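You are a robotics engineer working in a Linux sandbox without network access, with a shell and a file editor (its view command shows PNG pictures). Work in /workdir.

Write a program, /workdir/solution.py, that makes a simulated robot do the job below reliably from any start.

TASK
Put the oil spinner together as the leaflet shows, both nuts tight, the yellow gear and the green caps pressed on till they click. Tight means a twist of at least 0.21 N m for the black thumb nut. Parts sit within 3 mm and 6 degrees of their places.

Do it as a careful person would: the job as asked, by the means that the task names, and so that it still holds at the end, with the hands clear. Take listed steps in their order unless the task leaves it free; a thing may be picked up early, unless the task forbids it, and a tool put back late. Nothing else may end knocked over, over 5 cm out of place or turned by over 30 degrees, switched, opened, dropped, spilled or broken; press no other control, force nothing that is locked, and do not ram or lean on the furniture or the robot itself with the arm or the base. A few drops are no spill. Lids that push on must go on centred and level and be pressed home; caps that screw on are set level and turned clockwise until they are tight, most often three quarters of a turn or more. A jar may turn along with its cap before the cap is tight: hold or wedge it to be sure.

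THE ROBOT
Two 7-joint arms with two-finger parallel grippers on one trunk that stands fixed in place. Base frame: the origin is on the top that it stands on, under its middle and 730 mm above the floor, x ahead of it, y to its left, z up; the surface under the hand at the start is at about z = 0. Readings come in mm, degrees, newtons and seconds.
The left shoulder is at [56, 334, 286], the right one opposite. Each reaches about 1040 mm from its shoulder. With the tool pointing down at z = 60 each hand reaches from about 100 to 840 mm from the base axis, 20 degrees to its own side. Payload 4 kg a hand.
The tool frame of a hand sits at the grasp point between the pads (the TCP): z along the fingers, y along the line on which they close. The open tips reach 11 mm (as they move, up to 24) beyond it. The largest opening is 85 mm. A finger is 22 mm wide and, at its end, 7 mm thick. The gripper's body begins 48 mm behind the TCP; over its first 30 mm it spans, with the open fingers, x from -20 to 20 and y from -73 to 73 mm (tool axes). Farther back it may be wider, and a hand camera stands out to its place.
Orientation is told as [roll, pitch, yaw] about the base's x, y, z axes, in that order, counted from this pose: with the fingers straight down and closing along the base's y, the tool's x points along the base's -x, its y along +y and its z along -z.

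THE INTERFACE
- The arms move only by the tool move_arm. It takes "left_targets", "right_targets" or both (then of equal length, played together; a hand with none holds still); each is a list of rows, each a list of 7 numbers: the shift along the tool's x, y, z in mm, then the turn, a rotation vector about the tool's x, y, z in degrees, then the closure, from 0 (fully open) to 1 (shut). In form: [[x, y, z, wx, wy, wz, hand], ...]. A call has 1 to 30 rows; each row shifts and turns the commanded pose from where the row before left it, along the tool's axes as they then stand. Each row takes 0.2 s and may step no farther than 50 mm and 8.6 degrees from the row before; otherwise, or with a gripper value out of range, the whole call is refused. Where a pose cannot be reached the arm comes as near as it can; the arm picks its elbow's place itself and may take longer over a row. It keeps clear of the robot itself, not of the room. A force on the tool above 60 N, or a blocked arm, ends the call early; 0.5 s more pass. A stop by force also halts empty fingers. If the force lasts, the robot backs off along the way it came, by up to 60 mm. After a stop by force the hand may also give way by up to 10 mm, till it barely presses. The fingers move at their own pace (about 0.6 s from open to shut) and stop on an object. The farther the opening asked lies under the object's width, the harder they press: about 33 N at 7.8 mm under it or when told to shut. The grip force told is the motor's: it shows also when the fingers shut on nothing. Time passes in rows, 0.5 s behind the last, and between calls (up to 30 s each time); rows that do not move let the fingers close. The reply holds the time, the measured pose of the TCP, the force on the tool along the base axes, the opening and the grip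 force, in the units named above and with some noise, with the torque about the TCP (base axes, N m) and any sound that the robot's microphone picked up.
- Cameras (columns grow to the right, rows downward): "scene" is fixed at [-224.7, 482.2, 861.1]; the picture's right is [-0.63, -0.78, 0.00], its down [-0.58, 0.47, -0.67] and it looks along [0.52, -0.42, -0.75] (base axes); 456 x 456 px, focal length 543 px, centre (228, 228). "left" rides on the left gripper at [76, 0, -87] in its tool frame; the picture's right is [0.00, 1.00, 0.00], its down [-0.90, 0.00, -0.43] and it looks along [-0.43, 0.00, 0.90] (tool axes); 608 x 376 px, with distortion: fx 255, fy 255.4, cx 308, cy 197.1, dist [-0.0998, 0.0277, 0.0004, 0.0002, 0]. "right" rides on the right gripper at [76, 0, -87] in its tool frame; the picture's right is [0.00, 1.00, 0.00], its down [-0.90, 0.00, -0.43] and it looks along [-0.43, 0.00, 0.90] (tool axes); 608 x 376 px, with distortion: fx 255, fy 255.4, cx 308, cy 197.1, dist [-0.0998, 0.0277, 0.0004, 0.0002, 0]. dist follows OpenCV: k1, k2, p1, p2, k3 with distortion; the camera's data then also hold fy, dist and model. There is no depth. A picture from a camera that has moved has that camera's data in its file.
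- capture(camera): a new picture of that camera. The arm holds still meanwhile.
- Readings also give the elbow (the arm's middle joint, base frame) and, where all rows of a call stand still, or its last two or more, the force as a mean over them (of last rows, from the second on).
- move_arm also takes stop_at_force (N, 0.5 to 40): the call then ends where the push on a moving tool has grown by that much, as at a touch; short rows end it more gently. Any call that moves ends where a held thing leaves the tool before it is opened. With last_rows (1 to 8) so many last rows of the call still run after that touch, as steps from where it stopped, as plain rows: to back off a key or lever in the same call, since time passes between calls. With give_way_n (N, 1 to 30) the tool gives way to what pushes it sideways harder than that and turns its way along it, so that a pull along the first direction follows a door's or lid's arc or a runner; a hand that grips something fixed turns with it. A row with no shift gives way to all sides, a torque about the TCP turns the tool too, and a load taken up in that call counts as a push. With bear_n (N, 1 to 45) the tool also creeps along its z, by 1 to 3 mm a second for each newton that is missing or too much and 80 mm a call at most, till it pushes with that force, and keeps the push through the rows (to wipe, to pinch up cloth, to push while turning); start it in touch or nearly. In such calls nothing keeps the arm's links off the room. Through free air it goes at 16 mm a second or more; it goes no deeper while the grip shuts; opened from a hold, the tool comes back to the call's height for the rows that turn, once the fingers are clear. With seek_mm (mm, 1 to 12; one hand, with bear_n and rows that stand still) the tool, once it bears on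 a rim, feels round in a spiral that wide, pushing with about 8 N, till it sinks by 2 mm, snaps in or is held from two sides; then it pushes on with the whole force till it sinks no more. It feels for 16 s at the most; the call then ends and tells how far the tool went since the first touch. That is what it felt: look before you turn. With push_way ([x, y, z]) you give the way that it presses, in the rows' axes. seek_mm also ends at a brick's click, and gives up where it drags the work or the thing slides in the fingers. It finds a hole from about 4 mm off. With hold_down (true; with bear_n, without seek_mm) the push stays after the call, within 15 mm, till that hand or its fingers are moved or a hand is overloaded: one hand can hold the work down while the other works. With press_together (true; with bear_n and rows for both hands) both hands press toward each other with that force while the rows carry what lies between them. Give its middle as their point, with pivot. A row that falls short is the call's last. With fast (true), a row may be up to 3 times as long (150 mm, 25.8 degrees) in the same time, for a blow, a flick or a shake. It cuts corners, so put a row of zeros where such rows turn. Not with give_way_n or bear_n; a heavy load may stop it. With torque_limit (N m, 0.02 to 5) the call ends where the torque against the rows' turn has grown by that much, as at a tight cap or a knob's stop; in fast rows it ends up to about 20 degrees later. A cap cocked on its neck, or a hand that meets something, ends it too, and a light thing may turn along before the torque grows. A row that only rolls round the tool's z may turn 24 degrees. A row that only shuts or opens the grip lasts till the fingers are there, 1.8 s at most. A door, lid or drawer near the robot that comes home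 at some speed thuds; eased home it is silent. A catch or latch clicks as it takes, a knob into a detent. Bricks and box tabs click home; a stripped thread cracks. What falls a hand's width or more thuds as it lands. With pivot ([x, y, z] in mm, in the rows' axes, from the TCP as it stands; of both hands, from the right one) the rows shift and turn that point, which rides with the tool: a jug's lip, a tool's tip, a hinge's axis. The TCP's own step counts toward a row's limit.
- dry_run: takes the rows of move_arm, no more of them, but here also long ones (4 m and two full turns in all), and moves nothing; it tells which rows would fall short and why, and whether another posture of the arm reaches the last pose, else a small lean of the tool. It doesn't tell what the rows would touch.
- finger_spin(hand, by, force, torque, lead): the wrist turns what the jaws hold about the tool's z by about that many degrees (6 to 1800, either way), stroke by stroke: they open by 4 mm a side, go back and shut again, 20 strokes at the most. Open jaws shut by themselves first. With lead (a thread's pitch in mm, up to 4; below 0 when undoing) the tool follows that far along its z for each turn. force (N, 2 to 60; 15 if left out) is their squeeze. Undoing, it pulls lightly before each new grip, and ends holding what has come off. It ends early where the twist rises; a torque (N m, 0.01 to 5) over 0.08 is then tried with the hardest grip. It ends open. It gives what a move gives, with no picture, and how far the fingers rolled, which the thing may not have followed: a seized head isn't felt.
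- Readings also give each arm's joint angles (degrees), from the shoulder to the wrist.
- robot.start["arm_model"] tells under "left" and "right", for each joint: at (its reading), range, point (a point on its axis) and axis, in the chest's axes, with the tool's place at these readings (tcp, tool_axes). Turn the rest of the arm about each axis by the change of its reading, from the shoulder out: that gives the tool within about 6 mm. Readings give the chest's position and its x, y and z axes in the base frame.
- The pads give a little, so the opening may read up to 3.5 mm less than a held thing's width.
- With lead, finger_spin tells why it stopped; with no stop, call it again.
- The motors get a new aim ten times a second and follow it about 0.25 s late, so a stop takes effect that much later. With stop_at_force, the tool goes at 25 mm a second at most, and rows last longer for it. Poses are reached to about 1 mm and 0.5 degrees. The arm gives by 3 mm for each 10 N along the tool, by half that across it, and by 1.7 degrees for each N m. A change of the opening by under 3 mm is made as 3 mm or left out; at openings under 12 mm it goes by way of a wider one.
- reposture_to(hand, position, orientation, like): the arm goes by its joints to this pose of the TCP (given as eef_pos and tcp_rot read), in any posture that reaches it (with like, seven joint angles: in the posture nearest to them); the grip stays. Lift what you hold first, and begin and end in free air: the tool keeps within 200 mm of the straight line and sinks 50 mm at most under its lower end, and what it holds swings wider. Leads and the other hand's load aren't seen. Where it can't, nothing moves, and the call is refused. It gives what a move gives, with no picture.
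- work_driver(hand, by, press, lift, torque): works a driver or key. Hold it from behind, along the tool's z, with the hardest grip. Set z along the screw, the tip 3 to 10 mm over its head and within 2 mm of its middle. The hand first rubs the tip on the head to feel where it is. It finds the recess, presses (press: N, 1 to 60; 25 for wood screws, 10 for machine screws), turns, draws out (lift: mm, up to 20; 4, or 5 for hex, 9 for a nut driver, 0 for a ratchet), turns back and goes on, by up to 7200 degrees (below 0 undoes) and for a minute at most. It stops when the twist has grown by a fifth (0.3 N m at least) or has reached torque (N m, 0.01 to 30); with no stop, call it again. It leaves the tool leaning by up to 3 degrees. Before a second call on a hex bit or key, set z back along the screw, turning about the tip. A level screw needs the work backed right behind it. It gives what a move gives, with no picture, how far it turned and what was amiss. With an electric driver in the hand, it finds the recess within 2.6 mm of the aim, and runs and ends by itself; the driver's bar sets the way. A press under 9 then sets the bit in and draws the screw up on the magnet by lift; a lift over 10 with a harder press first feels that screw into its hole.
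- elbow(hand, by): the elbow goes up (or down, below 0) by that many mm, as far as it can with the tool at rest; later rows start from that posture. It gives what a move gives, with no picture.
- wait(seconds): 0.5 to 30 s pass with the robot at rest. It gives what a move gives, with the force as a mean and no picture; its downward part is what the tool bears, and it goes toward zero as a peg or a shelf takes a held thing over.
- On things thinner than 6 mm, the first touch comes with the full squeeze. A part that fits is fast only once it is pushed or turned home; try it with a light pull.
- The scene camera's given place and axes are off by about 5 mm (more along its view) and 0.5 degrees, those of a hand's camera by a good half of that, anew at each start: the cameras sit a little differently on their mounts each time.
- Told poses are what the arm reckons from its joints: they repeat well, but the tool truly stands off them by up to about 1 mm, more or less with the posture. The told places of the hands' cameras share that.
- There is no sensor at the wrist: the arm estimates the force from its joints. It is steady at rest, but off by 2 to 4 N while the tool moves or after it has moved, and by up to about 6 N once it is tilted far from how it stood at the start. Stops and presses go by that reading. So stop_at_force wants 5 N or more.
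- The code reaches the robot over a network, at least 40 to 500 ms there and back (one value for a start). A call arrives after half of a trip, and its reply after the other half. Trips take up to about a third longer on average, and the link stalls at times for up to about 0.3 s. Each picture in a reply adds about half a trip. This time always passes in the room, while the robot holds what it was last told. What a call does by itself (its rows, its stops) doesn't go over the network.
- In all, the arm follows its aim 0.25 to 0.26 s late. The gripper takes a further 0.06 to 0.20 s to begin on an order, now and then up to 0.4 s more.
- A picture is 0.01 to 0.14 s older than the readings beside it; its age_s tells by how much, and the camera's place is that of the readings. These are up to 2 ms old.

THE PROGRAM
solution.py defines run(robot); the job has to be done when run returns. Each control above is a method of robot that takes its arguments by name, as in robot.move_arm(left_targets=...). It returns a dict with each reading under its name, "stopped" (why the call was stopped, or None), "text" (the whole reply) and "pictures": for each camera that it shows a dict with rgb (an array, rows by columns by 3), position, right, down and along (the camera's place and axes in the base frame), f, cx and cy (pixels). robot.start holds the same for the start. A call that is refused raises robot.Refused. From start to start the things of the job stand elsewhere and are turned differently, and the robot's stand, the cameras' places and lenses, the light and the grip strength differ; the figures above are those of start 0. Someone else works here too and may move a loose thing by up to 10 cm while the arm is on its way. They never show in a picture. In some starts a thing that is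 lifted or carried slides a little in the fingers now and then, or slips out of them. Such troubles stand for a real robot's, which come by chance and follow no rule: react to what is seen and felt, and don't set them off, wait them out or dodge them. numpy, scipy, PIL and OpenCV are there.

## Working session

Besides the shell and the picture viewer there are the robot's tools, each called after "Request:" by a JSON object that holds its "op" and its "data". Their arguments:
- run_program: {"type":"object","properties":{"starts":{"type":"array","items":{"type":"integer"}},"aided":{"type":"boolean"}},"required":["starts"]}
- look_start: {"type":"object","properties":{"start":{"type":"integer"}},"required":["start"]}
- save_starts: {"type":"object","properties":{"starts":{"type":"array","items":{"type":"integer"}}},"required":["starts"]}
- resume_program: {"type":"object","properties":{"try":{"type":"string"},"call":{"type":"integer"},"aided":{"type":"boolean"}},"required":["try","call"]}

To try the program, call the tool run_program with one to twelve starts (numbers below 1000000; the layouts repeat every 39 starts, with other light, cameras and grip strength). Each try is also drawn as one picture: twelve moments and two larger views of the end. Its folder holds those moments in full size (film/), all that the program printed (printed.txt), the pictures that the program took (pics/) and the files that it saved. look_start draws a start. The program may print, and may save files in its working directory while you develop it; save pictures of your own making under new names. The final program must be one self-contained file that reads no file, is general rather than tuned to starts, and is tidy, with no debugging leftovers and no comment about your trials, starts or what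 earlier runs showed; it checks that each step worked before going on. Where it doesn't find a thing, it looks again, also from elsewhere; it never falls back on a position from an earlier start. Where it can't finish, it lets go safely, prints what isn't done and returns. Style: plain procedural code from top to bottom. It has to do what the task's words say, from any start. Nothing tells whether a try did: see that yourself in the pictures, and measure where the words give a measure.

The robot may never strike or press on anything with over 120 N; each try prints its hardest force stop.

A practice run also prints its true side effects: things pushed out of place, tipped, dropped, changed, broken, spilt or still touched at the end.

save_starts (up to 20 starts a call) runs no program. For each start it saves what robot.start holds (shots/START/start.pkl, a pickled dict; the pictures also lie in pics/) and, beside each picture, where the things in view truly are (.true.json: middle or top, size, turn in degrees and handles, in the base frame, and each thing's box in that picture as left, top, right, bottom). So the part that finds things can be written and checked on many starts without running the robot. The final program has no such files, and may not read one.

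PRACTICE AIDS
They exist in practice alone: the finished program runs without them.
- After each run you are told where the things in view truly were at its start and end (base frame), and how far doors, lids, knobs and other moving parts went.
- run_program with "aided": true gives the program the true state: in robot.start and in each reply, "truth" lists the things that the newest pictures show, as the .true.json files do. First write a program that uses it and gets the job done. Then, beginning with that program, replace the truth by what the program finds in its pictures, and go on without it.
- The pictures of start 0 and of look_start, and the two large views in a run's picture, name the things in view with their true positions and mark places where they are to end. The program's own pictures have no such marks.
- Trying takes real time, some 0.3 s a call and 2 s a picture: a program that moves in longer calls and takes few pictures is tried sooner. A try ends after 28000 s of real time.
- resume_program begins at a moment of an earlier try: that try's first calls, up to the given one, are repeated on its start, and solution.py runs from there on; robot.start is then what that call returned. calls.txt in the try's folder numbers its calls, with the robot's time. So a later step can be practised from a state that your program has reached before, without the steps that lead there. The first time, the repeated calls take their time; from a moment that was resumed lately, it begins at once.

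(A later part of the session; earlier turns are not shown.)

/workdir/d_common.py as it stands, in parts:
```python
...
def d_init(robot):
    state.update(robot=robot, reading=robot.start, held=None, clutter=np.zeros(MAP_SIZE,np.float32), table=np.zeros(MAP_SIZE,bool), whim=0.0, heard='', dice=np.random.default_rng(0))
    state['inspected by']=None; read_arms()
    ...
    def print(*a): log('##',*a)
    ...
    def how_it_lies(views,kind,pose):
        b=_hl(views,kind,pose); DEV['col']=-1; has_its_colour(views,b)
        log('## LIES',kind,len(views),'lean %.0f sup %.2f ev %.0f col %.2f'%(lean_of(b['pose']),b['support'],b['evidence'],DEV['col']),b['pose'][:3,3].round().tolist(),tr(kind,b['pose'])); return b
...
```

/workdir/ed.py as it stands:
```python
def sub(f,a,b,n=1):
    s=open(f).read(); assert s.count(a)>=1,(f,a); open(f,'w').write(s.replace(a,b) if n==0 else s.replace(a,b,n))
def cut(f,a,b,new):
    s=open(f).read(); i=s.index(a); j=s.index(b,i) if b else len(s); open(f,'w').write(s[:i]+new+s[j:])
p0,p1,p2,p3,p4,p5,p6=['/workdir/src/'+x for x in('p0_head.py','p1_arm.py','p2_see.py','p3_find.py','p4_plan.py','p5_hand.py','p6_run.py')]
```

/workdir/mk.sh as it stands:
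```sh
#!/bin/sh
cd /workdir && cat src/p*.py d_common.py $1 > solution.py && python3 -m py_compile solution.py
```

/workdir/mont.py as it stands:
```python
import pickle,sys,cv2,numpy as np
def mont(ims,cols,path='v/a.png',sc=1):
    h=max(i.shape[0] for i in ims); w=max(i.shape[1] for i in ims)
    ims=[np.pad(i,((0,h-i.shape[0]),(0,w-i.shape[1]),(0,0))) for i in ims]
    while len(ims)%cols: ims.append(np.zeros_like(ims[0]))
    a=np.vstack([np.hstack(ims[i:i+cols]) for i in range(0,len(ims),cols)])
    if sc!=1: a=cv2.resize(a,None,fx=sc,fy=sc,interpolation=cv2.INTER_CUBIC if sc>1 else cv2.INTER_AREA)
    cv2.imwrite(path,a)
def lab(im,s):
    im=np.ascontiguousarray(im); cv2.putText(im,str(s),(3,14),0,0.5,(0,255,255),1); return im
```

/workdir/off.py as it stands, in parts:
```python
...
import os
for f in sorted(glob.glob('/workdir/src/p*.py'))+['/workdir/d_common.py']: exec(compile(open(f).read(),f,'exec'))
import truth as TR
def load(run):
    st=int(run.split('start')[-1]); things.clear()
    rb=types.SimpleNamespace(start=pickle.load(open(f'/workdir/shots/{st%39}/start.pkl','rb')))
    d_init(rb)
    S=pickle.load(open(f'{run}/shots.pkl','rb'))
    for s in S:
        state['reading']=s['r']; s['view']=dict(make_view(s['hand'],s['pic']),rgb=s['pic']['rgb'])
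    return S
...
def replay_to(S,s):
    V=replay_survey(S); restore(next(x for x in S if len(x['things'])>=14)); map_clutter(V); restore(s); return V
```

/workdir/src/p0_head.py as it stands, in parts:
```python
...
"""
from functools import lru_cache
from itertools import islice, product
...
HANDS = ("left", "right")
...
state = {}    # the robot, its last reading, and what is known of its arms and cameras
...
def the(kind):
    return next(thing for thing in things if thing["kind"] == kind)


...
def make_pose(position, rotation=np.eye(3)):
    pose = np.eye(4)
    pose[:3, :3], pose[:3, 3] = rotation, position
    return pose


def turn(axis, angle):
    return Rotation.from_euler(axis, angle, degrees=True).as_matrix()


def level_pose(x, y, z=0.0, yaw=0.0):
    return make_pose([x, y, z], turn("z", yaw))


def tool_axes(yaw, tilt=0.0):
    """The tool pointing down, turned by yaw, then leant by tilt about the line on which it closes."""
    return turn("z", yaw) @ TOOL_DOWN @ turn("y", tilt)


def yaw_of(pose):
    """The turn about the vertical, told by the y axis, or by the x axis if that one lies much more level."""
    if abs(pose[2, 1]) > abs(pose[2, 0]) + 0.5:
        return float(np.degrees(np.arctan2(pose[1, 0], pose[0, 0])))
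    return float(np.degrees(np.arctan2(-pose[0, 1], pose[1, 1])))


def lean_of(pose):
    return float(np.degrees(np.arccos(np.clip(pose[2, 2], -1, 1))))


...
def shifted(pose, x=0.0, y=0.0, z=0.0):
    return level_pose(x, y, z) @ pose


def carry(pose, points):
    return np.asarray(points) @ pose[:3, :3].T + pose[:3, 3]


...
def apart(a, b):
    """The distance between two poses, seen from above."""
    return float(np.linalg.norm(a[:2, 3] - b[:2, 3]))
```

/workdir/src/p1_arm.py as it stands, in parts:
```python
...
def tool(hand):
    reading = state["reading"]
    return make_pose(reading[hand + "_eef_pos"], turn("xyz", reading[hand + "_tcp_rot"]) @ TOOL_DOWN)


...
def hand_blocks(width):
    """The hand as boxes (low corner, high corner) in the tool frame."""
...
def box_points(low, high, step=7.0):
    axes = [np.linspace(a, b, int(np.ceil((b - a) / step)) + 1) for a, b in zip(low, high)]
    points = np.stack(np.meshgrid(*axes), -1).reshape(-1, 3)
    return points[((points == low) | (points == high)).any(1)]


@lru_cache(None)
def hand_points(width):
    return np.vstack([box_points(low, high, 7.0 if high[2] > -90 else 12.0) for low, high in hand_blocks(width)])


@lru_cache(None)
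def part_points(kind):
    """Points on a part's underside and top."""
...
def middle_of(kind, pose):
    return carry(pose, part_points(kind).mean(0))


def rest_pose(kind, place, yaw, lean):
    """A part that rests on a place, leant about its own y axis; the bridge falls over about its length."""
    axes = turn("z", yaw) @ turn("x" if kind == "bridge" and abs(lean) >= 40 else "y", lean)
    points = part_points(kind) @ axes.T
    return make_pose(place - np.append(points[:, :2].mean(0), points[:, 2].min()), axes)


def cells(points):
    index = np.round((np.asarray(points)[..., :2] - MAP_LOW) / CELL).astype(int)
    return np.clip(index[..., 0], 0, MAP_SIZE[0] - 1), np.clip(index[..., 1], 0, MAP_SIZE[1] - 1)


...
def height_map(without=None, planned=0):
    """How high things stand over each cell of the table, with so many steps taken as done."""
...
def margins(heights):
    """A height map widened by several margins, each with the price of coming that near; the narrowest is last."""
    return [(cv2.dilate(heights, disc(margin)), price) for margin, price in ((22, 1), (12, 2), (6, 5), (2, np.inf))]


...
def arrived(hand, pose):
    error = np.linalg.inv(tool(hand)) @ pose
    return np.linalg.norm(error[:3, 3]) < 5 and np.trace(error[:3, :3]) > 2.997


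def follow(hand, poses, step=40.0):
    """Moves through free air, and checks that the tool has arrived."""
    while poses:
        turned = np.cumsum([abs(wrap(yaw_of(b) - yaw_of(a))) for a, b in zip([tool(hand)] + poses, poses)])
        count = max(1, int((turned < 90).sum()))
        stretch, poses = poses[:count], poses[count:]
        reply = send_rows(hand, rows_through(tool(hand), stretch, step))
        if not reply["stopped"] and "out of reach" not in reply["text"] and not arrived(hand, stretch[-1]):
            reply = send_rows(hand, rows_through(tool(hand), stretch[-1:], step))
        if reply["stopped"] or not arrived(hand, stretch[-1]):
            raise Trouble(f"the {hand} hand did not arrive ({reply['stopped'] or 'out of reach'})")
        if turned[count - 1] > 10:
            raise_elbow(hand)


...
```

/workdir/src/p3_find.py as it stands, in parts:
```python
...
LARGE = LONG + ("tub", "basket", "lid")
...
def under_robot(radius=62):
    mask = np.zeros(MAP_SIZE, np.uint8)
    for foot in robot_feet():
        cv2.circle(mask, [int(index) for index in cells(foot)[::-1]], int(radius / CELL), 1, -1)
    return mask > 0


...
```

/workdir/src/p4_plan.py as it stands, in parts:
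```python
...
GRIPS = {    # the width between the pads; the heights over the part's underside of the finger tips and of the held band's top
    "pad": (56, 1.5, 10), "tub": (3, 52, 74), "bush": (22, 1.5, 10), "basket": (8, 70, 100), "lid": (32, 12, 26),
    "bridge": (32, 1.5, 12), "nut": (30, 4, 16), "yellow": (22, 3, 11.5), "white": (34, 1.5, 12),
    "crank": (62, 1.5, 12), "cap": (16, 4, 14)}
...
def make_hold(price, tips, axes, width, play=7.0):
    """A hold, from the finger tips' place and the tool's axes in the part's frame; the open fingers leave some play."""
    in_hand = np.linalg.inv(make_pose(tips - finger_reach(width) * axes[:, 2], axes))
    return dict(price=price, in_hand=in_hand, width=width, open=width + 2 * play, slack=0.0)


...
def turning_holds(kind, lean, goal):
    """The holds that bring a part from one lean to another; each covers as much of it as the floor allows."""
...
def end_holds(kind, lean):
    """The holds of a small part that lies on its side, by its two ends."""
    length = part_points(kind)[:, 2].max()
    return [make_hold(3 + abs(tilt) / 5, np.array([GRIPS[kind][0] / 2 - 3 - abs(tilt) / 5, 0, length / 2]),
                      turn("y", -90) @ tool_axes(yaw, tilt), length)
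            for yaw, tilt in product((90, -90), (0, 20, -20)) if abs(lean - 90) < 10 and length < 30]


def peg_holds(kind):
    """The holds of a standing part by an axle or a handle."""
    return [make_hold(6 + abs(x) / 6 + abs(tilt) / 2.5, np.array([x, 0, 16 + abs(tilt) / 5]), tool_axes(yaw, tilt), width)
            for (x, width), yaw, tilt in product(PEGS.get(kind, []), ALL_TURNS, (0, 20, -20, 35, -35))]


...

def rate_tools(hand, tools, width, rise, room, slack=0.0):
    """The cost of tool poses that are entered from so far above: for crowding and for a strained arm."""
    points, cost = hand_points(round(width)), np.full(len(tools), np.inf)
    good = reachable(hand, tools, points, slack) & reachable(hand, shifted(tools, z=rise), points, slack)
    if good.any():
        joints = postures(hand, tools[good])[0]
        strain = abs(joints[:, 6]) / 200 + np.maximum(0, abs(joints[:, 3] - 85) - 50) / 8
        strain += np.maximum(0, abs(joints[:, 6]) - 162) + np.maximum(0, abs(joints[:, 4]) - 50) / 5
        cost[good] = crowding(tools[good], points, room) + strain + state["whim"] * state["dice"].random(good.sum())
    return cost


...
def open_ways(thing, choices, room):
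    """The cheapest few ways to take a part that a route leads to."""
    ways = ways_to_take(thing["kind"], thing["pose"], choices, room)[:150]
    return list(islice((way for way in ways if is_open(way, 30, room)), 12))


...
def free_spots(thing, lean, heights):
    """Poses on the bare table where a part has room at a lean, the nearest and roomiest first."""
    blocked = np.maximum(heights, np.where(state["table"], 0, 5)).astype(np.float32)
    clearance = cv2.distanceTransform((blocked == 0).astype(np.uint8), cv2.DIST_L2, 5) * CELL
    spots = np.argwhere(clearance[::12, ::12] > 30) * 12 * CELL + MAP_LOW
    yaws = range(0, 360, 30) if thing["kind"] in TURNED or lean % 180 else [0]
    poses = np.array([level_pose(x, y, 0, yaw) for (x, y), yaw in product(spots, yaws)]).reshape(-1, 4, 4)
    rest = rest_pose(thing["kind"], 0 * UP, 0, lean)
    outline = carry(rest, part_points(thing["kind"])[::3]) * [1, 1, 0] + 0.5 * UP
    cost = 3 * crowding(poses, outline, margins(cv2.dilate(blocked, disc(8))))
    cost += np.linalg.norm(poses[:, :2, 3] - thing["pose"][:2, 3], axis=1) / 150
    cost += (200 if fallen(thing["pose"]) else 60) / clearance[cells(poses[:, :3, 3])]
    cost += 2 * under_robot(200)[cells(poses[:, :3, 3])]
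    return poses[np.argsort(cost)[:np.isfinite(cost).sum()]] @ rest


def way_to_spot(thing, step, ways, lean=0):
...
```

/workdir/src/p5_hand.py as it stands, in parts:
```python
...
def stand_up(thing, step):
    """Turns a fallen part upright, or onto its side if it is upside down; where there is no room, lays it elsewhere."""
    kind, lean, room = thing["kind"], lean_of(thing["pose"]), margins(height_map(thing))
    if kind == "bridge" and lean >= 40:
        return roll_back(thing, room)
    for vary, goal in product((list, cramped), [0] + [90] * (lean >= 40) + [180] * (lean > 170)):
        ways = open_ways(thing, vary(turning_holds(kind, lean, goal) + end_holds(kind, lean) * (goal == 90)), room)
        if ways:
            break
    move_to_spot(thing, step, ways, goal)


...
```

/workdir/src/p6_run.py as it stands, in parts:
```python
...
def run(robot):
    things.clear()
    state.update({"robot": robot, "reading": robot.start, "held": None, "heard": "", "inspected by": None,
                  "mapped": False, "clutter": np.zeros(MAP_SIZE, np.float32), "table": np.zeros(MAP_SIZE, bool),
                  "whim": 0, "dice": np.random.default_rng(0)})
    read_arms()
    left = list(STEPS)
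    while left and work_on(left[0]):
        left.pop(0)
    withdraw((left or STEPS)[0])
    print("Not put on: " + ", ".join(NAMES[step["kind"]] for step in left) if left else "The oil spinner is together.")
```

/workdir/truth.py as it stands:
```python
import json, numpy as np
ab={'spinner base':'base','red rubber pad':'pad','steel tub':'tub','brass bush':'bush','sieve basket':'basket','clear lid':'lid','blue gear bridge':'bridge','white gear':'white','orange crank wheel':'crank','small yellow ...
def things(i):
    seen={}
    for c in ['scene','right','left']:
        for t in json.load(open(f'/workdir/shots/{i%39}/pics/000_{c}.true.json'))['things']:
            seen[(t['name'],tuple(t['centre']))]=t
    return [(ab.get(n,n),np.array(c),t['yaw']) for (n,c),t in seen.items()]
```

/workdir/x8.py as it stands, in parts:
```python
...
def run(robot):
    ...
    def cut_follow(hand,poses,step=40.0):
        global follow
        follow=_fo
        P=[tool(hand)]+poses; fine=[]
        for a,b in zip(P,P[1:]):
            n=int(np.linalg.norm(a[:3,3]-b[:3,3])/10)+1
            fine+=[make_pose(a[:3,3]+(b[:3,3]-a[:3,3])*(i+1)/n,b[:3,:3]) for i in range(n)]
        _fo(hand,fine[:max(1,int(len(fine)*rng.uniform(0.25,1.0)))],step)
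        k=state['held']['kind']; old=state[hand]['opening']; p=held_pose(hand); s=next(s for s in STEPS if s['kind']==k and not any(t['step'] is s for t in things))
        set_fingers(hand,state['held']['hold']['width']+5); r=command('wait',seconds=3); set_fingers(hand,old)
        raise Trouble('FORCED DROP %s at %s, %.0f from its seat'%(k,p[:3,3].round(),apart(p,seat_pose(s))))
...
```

```bash
cd /workdir && cat > e1.py <<'E'
from ed import *
sub(p1,'''def hand_points(width):
    return np.vstack([box_points(low, high, 7.0 if high[2] > -90 else 12.0) for low, high in hand_blocks(width)])
''','''def hand_points(width):
    """Points on the hand and round the wrist, in the tool frame."""
    wrist = [turn("z", angle) @ [48, 0, z] for angle in range(0, 360, 30) for z in (-250, -310, -350)]
    return np.vstack([box_points(low, high, 7.0 if high[2] > -90 else 12.0) for low, high in hand_blocks(width)] + wrist)
''')
sub(p1,'''        if reply["stopped"] or not arrived(hand, stretch[-1]):
            raise''','''        if reply["stopped"] and "left the tool" not in reply["stopped"]:
            state["shunned"].append(tool(hand)[:3, 3])
        if reply["stopped"] or not arrived(hand, stretch[-1]):
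            raise''')
sub(p4,'''    cost += 2 * under_robot(200)[cells(poses[:, :3, 3])]
''','''    cost += 2 * under_robot(200)[cells(poses[:, :3, 3])]
    for place in state["shunned"]:
        cost[np.linalg.norm(poses[:, :2, 3] - place[:2], axis=1) < 100] = np.inf
''')
sub(p6,'''"whim": 0,''','''"shunned": [], "whim": 0,''')
sub('d_common.py',"whim=0.0,","whim=0.0, shunned=[],")
sub(p4,'''def rate_tools(''','''def askew(thing, choices):
    """Some holds varied for a small part that lies against something: by its rim, or turned so that they must pull it round."""
    middle = make_pose(middle_of(thing["kind"], thing["pose"]))
    turns = {yaw: np.linalg.inv(thing["pose"]) @ middle @ level_pose(0, 0, 0, yaw) @ np.linalg.inv(middle) @ thing["pose"]
             for yaw in (0, 25, -25)}
    return [dict(hold, price=hold["price"] + 5 + abs(x) + abs(yaw) / 4, open=hold["width"] + 7 + abs(yaw) / 4, slack=1.0,
                 in_hand=shifted(hold["in_hand"], x) @ turns[yaw])
            for hold, x, yaw in product(choices, (0, -6, 6, -11, 11), turns) if thing["kind"] not in LARGE]


def rate_tools(''')
sub(p5,'''    for vary, goal in product((list, cramped), [0]''','''    for vary, goal in product((list, cramped, partial(askew, thing)), [0]''')
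sub(p0,"from functools import lru_cache","from functools import lru_cache, partial")
E
python3 e1.py; cat > t18.py <<'E'
from off import *
import time
S=load('runs/039_start212'); V=replay_to(S,S[-1])
t=the('yellow'); G=[s['view'] for s in S[-3:]]; t['lost']=True
t['pose']=how_it_lies(G,'yellow',level_pose(300,-80))['pose']; t['lost']=False; print(t['pose'],lean_of(t['pose']))
for h in HANDS: state[h]['parked']=h=='left'
def test(t):
    kind,lean,room=t['kind'],lean_of(t['pose']),margins(height_map(t))
    for vary, goal in product((list, cramped, partial(askew, t)), [0] + [90] * (lean >= 40) + [180] * (lean > 170)):
        ways = open_ways(t, vary(turning_holds(kind, lean, goal) + end_holds(kind, lean) * (goal == 90)), room)
        if ways: return {list:'L',cramped:'c'}.get(vary,'a')+str(goal//90)
    return '--'
t0=time.time(); print(test(t),time.time()-t0)
B=the('base')['pose']
for kind,d in (('yellow',13),('cap',10),('nut',14)):
  t['kind']=kind
  for x in (-29,20,110):
    out=[]
    for yaw in range(0,360,30):
        t['pose']=rest_pose(kind,carry(B,[x,55+d,0]),yaw_of(B)+yaw,110 if kind=='yellow' else 90); out.append(test(t))
    print(kind,x,out,flush=True)
E
timeout 570 python3 t18.py
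```

```text
[[ -0.33   0.21   0.92 294.96]
 [  0.07   0.98  -0.2  -78.7 ]
 [ -0.94   0.    -0.34  16.05]
 [  0.     0.     0.     1.  ]] 109.99999962977081
a1 1.5723929405212402
yellow -29 ['--', '--', '--', '--', '--', '--', '--', '--', '--', '--', '--', '--']
yellow 20 ['--', '--', 'a1', 'a1', '--', '--', '--', '--', '--', '--', '--', '--']
yellow 110 ['--', '--', 'a1', 'L1', 'a1', '--', '--', '--', 'a1', 'c1', 'a1', '--']
cap -29 ['--', '--', '--', '--', '--', '--', '--', '--', '--', '--', '--', '--']
cap 20 ['--', '--', 'c0', 'a0', '--', '--', '--', '--', '--', '--', '--', '--']
cap 110 ['c1', 'a1', 'c0', 'L0', 'c0', 'a1', 'c1', 'a1', '--', 'a1', '--', 'a1']
nut -29 ['--', '--', '--', '--', '--', '--', '--', '--', '--', '--', '--', '--']
nut 20 ['--', '--', 'c0', 'a0', '--', '--', '--', '--', '--', '--', '--', 'c1']
nut 110 ['L1', 'a1', 'c0', 'L0', 'c0', 'a1', 'L1', 'a1', 'a1', 'L1', 'a1', 'c1']
```

```bash
cd /workdir && python3 - <<'E'
from ed import *
sub('x6.py',"        _fo(hand,fine[:max(1,int(len(fine)*rng.uniform(0.25,1.0)))],step)\n","""        n=int(len(fine)*rng.uniform(0.25,1.0))
        if NEAR: far=rng.uniform(*NEAR); n=next(i for i,p in enumerate(fine) if apart(p,fine[-1])<far)+1
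        _fo(hand,fine[:max(1,n)],step)
""")
sub(p4,'''if abs(lean - 90) < 10 and length < 30]''','''if abs(lean - 95) < 20 and length < 30]''')
sub(p4,'''turn("y", -90) @ tool_axes(yaw, tilt), length)''','''turn("y", -lean) @ tool_axes(yaw, tilt), length)''')
E
grep -n "def end_holds" -A7 src/p4_plan.py; (echo "SEED=0; NEAR=(15,90); DROPS=dict(tub=1,basket=1,lid=1,bridge=1)"; cat x6.py) > x8.py; ./mk.sh x8.py
```

```text
55:def end_holds(kind, lean):
56-    """The holds of a small part that lies on its side, by its two ends."""
57-    length = part_points(kind)[:, 2].max()
58-    return [make_hold(3 + abs(tilt) / 5, np.array([GRIPS[kind][0] / 2 - 3 - abs(tilt) / 5, 0, length / 2]),
59-                      turn("y", -lean) @ tool_axes(yaw, tilt), length)
60-            for yaw, tilt in product((90, -90), (0, 20, -20)) if abs(lean - 95) < 20 and length < 30]
61-
62-
```

```bash
cd /workdir && python3 - <<'E'
from ed import *
cut(p4,'def end_holds','def peg_holds','''def end_holds(kind, lean):
    """The holds of a small part that lies on its side, by its two ends."""
    length = part_points(kind)[:, 2].max()
    return [make_hold(3 + abs(tilt) / 5, np.array([GRIPS[kind][0] / 2 - 3 - abs(tilt) / 5, 0, length / 2]),
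                      turn("y", -lean) @ tool_axes(yaw, tilt), length + abs(lean - 90) / 5)
            for yaw, tilt in product((90, -90), (0, 20, -20)) if 80 < lean < 115 and length < 30]


''')
E
./mk.sh x8.py
```

```text
(no output)
```

Request:
{"op": "run_program", "data": {"starts": [215,216,217,218,219,220], "aided": true}}

```text
start 215: the program ran to its end; ended at 3414 s after 1939 calls; force stops 0; side effects: gift leaflet was pushed out of place; picture: runs/040_start215/film.png
truly, at the start (base frame, mm): spinner base middle [305.0, 31.0, 77.0], turned -87.0 degrees; red rubber pad middle [208.0, -270.0, 5.0], turned 127.0 degrees; steel tub middle [240.0, 345.0, 37.0], turned 124.0 degrees; brass bush middle [327.0, -391.0, 5.0], turned -177.0 degrees; sieve basket middle [454.0, 324.0, 50.0], turned -173.0 degrees; clear lid middle [445.0, -260.0, 13.0], turned -90.0 degrees; blue gear bridge middle [420.0, 45.0, 19.0], turned -90.0 degrees; white gear middle [198.0, -156.0, 6.0], turned 108.0 degrees; orange crank wheel middle [89.0, -107.0, 23.0], turned -73.0 degrees; small yellow gear middle [410.0, -136.0, 12.0], turned -82.0 degrees; black thumb nut middle [123.0, 44.0, 8.0], turned -123.0 degrees; black thumb nut middle [493.0, 224.0, 8.0], turned -97.0 degrees; green axle cap middle [346.0, -311.0, 9.0], turned -161.0 degrees; green axle cap middle [330.0, -193.0, 9.0], turned -36.0 degrees; leaflet middle [630.0, 2.0, 133.0], turned -90.0 degrees; pink fried cracker middle [346.0, -480.0, 38.0], turned -90.0 degrees
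truly, at the end (base frame, mm): spinner base middle [305.0, 31.0, 77.0], turned -87.0 degrees; steel tub middle [304.0, 61.0, 61.0], turned -109.0 degrees; brass bush middle [303.0, 60.0, 45.0], turned -175.0 degrees; sieve basket middle [441.0, 63.0, 69.0], turned 150.0 degrees; clear lid middle [445.0, -260.0, 13.0], turned -90.0 degrees; blue gear bridge middle [565.0, 395.0, 19.0], turned -30.0 degrees; white gear middle [198.0, -156.0, 6.0], turned 108.0 degrees; small yellow gear middle [410.0, -136.0, 12.0], turned -82.0 degrees; black thumb nut middle [493.0, 224.0, 8.0], turned -97.0 degrees; green axle cap middle [346.0, -311.0, 9.0], turned -161.0 degrees; green axle cap middle [330.0, -193.0, 9.0], turned -36.0 degrees

start 216: the program ran to its end; ended at 2605 s after 1405 calls; force stops 1, the hardest at 71 N; side effects: gift leaflet was pushed out of place; picture: runs/040_start216/film.png
truly, at the start (base frame, mm): spinner base middle [258.0, 253.0, 77.0], turned -92.0 degrees; red rubber pad middle [67.0, 168.0, 5.0], turned -10.0 degrees; steel tub middle [141.0, 518.0, 37.0], turned 161.0 degrees; brass bush middle [382.0, 24.0, 5.0], turned -151.0 degrees; sieve basket middle [337.0, 480.0, 50.0], turned -101.0 degrees; clear lid middle [422.0, -97.0, 13.0], turned -97.0 degrees; blue gear bridge middle [354.0, 192.0, 19.0], turned -90.0 degrees; white gear middle [135.0, 87.0, 6.0], turned -48.0 degrees; orange crank wheel middle [220.0, -155.0, 23.0], turned 8.0 degrees; small yellow gear middle [280.0, -11.0, 12.0], turned -179.0 degrees; black thumb nut middle [435.0, 268.0, 8.0], turned 141.0 degrees; black thumb nut middle [427.0, 359.0, 8.0], turned -50.0 degrees; green axle cap middle [123.0, -54.0, 9.0], turned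 -120.0 degrees; green axle cap middle [173.0, -29.0, 9.0], turned 178.0 degrees; leaflet middle [584.0, 210.0, 133.0], turned -90.0 degrees; pink fried cracker middle [296.0, -280.0, 38.0], turned -90.0 degrees
truly, at the end (base frame, mm): spinner base middle [258.0, 253.0, 77.0], turned -92.0 degrees; red rubber pad middle [260.0, 283.0, 19.0], turned -59.0 degrees; steel tub middle [324.0, 316.0, 68.0], turned 111.0 degrees; brass bush middle [382.0, 24.0, 5.0], turned -151.0 degrees; sieve basket middle [337.0, 480.0, 50.0], turned -101.0 degrees; clear lid middle [422.0, -97.0, 13.0], turned -97.0 degrees; blue gear bridge middle [253.0, -60.0, 19.0], turned 121.0 degrees; white gear middle [135.0, 87.0, 6.0], turned -48.0 degrees; orange crank wheel middle [220.0, -155.0, 23.0], turned 8.0 degrees; small yellow gear middle [280.0, -11.0, 12.0], turned -179.0 degrees; black thumb nut middle [435.0, 268.0, 8.0], turned 141.0 degrees; black thumb nut middle [427.0, 359.0, 8.0], turned -50.0 degrees; green axle cap middle [123.0, -54.0, 9.0], turned -120.0 degrees; green axle cap middle [173.0, -29.0, 9.0], turned 178.0 degrees

start 217: the program ran to its end; ended at 1064 s after 636 calls; force stops 0; side effects: none; picture: runs/040_start217/film.png
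truly, at the start (base frame, mm): spinner base middle [302.0, 209.0, 77.0], turned -92.0 degrees; red rubber pad middle [135.0, -134.0, 5.0], turned -96.0 degrees; steel tub middle [139.0, 478.0, 37.0], turned 75.0 degrees; brass bush middle [124.0, 179.0, 5.0], turned 33.0 degrees; sieve basket middle [338.0, 504.0, 50.0], turned -105.0 degrees; clear lid middle [502.0, -105.0, 13.0], turned 2.0 degrees; blue gear bridge middle [416.0, 211.0, 19.0], turned 81.0 degrees; white gear middle [180.0, 169.0, 6.0], turned 122.0 degrees; orange crank wheel middle [95.0, 56.0, 23.0], turned 89.0 degrees; small yellow gear middle [394.0, -20.0, 12.0], turned -79.0 degrees; black thumb nut middle [305.0, 391.0, 8.0], turned -174.0 degrees; black thumb nut middle [138.0, 251.0, 8.0], turned -51.0 degrees; green axle cap middle [338.0, 24.0, 9.0], turned -108.0 degrees; green axle cap middle [261.0, -6.0, 9.0], turned 147.0 degrees; pink fried cracker middle [346.0, -280.0, 38.0], turned -90.0 degrees; yellow fried cracker middle [290.0, -280.0, 38.0], turned -90.0 degrees
truly, at the end (base frame, mm): spinner base middle [302.0, 209.0, 77.0], turned -92.0 degrees; steel tub middle [303.0, 238.0, 61.0], turned 56.0 degrees; sieve basket middle [302.0, 238.0, 100.0], turned -137.0 degrees; clear lid middle [395.0, 189.0, 70.0], turned 21.0 degrees; blue gear bridge middle [444.0, 180.0, 19.0], turned -90.0 degrees; white gear middle [180.0, 169.0, 6.0], turned 122.0 degrees; orange crank wheel middle [95.0, 56.0, 23.0], turned 89.0 degrees; small yellow gear middle [394.0, -20.0, 12.0], turned -79.0 degrees; black thumb nut middle [305.0, 391.0, 8.0], turned -174.0 degrees; black thumb nut middle [138.0, 251.0, 8.0], turned -51.0 degrees; green axle cap middle [338.0, 24.0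, 9.0], turned -108.0 degrees; green axle cap middle [261.0, -6.0, 9.0], turned 147.0 degrees

start 218: the program ran to its end; ended at 3626 s after 1843 calls; force stops 3, the hardest at 96 N; side effects: none; picture: runs/040_start218/film.png
truly, at the start (base frame, mm): spinner base middle [245.0, 211.0, 77.0], turned -90.0 degrees; red rubber pad middle [94.0, 233.0, 5.0], turned 107.0 degrees; steel tub middle [70.0, 543.0, 37.0], turned -174.0 degrees; brass bush middle [305.0, -141.0, 5.0], turned 94.0 degrees; sieve basket middle [349.0, 522.0, 50.0], turned 170.0 degrees; clear lid middle [476.0, -97.0, 13.0], turned 81.0 degrees; blue gear bridge middle [345.0, 179.0, 19.0], turned -90.0 degrees; white gear middle [352.0, -57.0, 6.0], turned -94.0 degrees; orange crank wheel middle [78.0, 87.0, 23.0], turned 94.0 degrees; small yellow gear middle [252.0, 27.0, 12.0], turned -137.0 degrees; black thumb nut middle [410.0, 266.0, 8.0], turned 124.0 degrees; black thumb nut middle [354.0, 370.0, 8.0], turned 175.0 degrees; green axle cap middle [200.0, 16.0, 9.0], turned 94.0 degrees; green axle cap middle [401.0, 208.0, 9.0], turned 134.0 degrees; leaflet middle [584.0, 210.0, 133.0], turned -90.0 degrees; short brown divider middle [382.0, -280.0, 27.0], turned -90.0 degrees
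truly, at the end (base frame, mm): spinner base middle [245.0, 211.0, 77.0], turned -90.0 degrees; steel tub middle [244.0, 241.0, 61.0], turned 27.0 degrees; sieve basket middle [245.0, 237.0, 100.0], turned 117.0 degrees; clear lid middle [263.0, 185.0, 116.0], turned 117.0 degrees; blue gear bridge middle [345.0, 179.0, 19.0], turned -90.0 degrees; white gear middle [352.0, -57.0, 6.0], turned -94.0 degrees; orange crank wheel middle [78.0, 87.0, 23.0], turned 94.0 degrees; small yellow gear middle [252.0, 27.0, 12.0], turned -137.0 degrees; black thumb nut middle [410.0, 266.0, 8.0], turned 124.0 degrees; black thumb nut middle [353.0, 374.0, 8.0], turned -171.0 degrees; green axle cap middle [200.0, 16.0, 9.0], turned 94.0 degrees; green axle cap middle [401.0, 208.0, 9.0], turned 134.0 degrees

start 219: the program ran to its end; ended at 2910 s after 1557 calls; force stops 0; side effects: none; picture: runs/040_start219/film.png
truly, at the start (base frame, mm): spinner base middle [290.0, 209.0, 77.0], turned -95.0 degrees; red rubber pad middle [108.0, -112.0, 5.0], turned -99.0 degrees; steel tub middle [266.0, 476.0, 37.0], turned -60.0 degrees; brass bush middle [362.0, -131.0, 5.0], turned -11.0 degrees; sieve basket middle [497.0, 539.0, 50.0], turned 74.0 degrees; clear lid middle [523.0, -120.0, 13.0], turned 66.0 degrees; blue gear bridge middle [393.0, 152.0, 19.0], turned -92.0 degrees; white gear middle [276.0, -22.0, 6.0], turned 129.0 degrees; orange crank wheel middle [201.0, -50.0, 23.0], turned -97.0 degrees; small yellow gear middle [394.0, -62.0, 12.0], turned 101.0 degrees; black thumb nut middle [119.0, 188.0, 8.0], turned 105.0 degrees; black thumb nut middle [465.0, 292.0, 8.0], turned 156.0 degrees; green axle cap middle [464.0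, 431.0, 9.0], turned -20.0 degrees; green axle cap middle [471.0, 246.0, 9.0], turned 24.0 degrees; leaflet middle [610.0, 206.0, 133.0], turned -90.0 degrees
truly, at the end (base frame, mm): spinner base middle [290.0, 209.0, 77.0], turned -95.0 degrees; steel tub middle [293.0, 239.0, 61.0], turned -162.0 degrees; sieve basket middle [343.0, 263.0, 148.0], turned 34.0 degrees; blue gear bridge middle [300.0, -204.0, 19.0], turned 150.0 degrees; white gear middle [276.0, -22.0, 6.0], turned 129.0 degrees; orange crank wheel middle [201.0, -50.0, 23.0], turned -97.0 degrees; small yellow gear middle [394.0, -62.0, 12.0], turned 101.0 degrees; black thumb nut middle [119.0, 188.0, 8.0], turned 105.0 degrees; black thumb nut middle [479.0, 339.0, 8.0], turned -170.0 degrees; green axle cap middle [464.0, 431.0, 9.0], turned -20.0 degrees; green axle cap middle [464.0, 248.0, 9.0], turned 9.0 degrees

start 220: the program ran to its end; ended at 1539 s after 801 calls; force stops 2, the hardest at 72 N; side effects: none; picture: runs/040_start220/film.png
truly, at the start (base frame, mm): spinner base middle [174.0, 39.0, 77.0], turned 76.0 degrees; red rubber pad middle [475.0, -63.0, 5.0], turned -27.0 degrees; steel tub middle [215.0, 358.0, 37.0], turned -86.0 degrees; brass bush middle [361.0, -407.0, 5.0], turned 114.0 degrees; sieve basket middle [463.0, 364.0, 50.0], turned 158.0 degrees; clear lid middle [437.0, -274.0, 13.0], turned -89.0 degrees; blue gear bridge middle [405.0, 11.0, 19.0], turned -90.0 degrees; white gear middle [199.0, -151.0, 6.0], turned 22.0 degrees; orange crank wheel middle [232.0, -291.0, 23.0], turned 22.0 degrees; small yellow gear middle [309.0, 41.0, 12.0], turned 51.0 degrees; black thumb nut middle [336.0, 153.0, 8.0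], turned -109.0 degrees; black thumb nut middle [335.0, 256.0, 8.0], turned -6.0 degrees; green axle cap middle [470.0, -128.0, 9.0], turned 15.0 degrees; green axle cap middle [279.0, -160.0, 9.0], turned 150.0 degrees; leaflet middle [634.0, 10.0, 133.0], turned -90.0 degrees; long cream divider middle [470.0, -480.0, 27.0], turned -90.0 degrees
truly, at the end (base frame, mm): spinner base middle [174.0, 39.0, 77.0], turned 76.0 degrees; steel tub middle [168.0, 11.0, 61.0], turned -22.0 degrees; sieve basket middle [167.0, 11.0, 100.0], turned 101.0 degrees; clear lid middle [168.0, 11.0, 105.0], turned -104.0 degrees; blue gear bridge middle [174.0, 38.0, 141.0], turned 76.0 degrees; white gear middle [199.0, -151.0, 6.0], turned 22.0 degrees; orange crank wheel middle [232.0, -291.0, 23.0], turned 22.0 degrees; black thumb nut middle [335.0, 256.0, 8.0], turned -6.0 degrees
```

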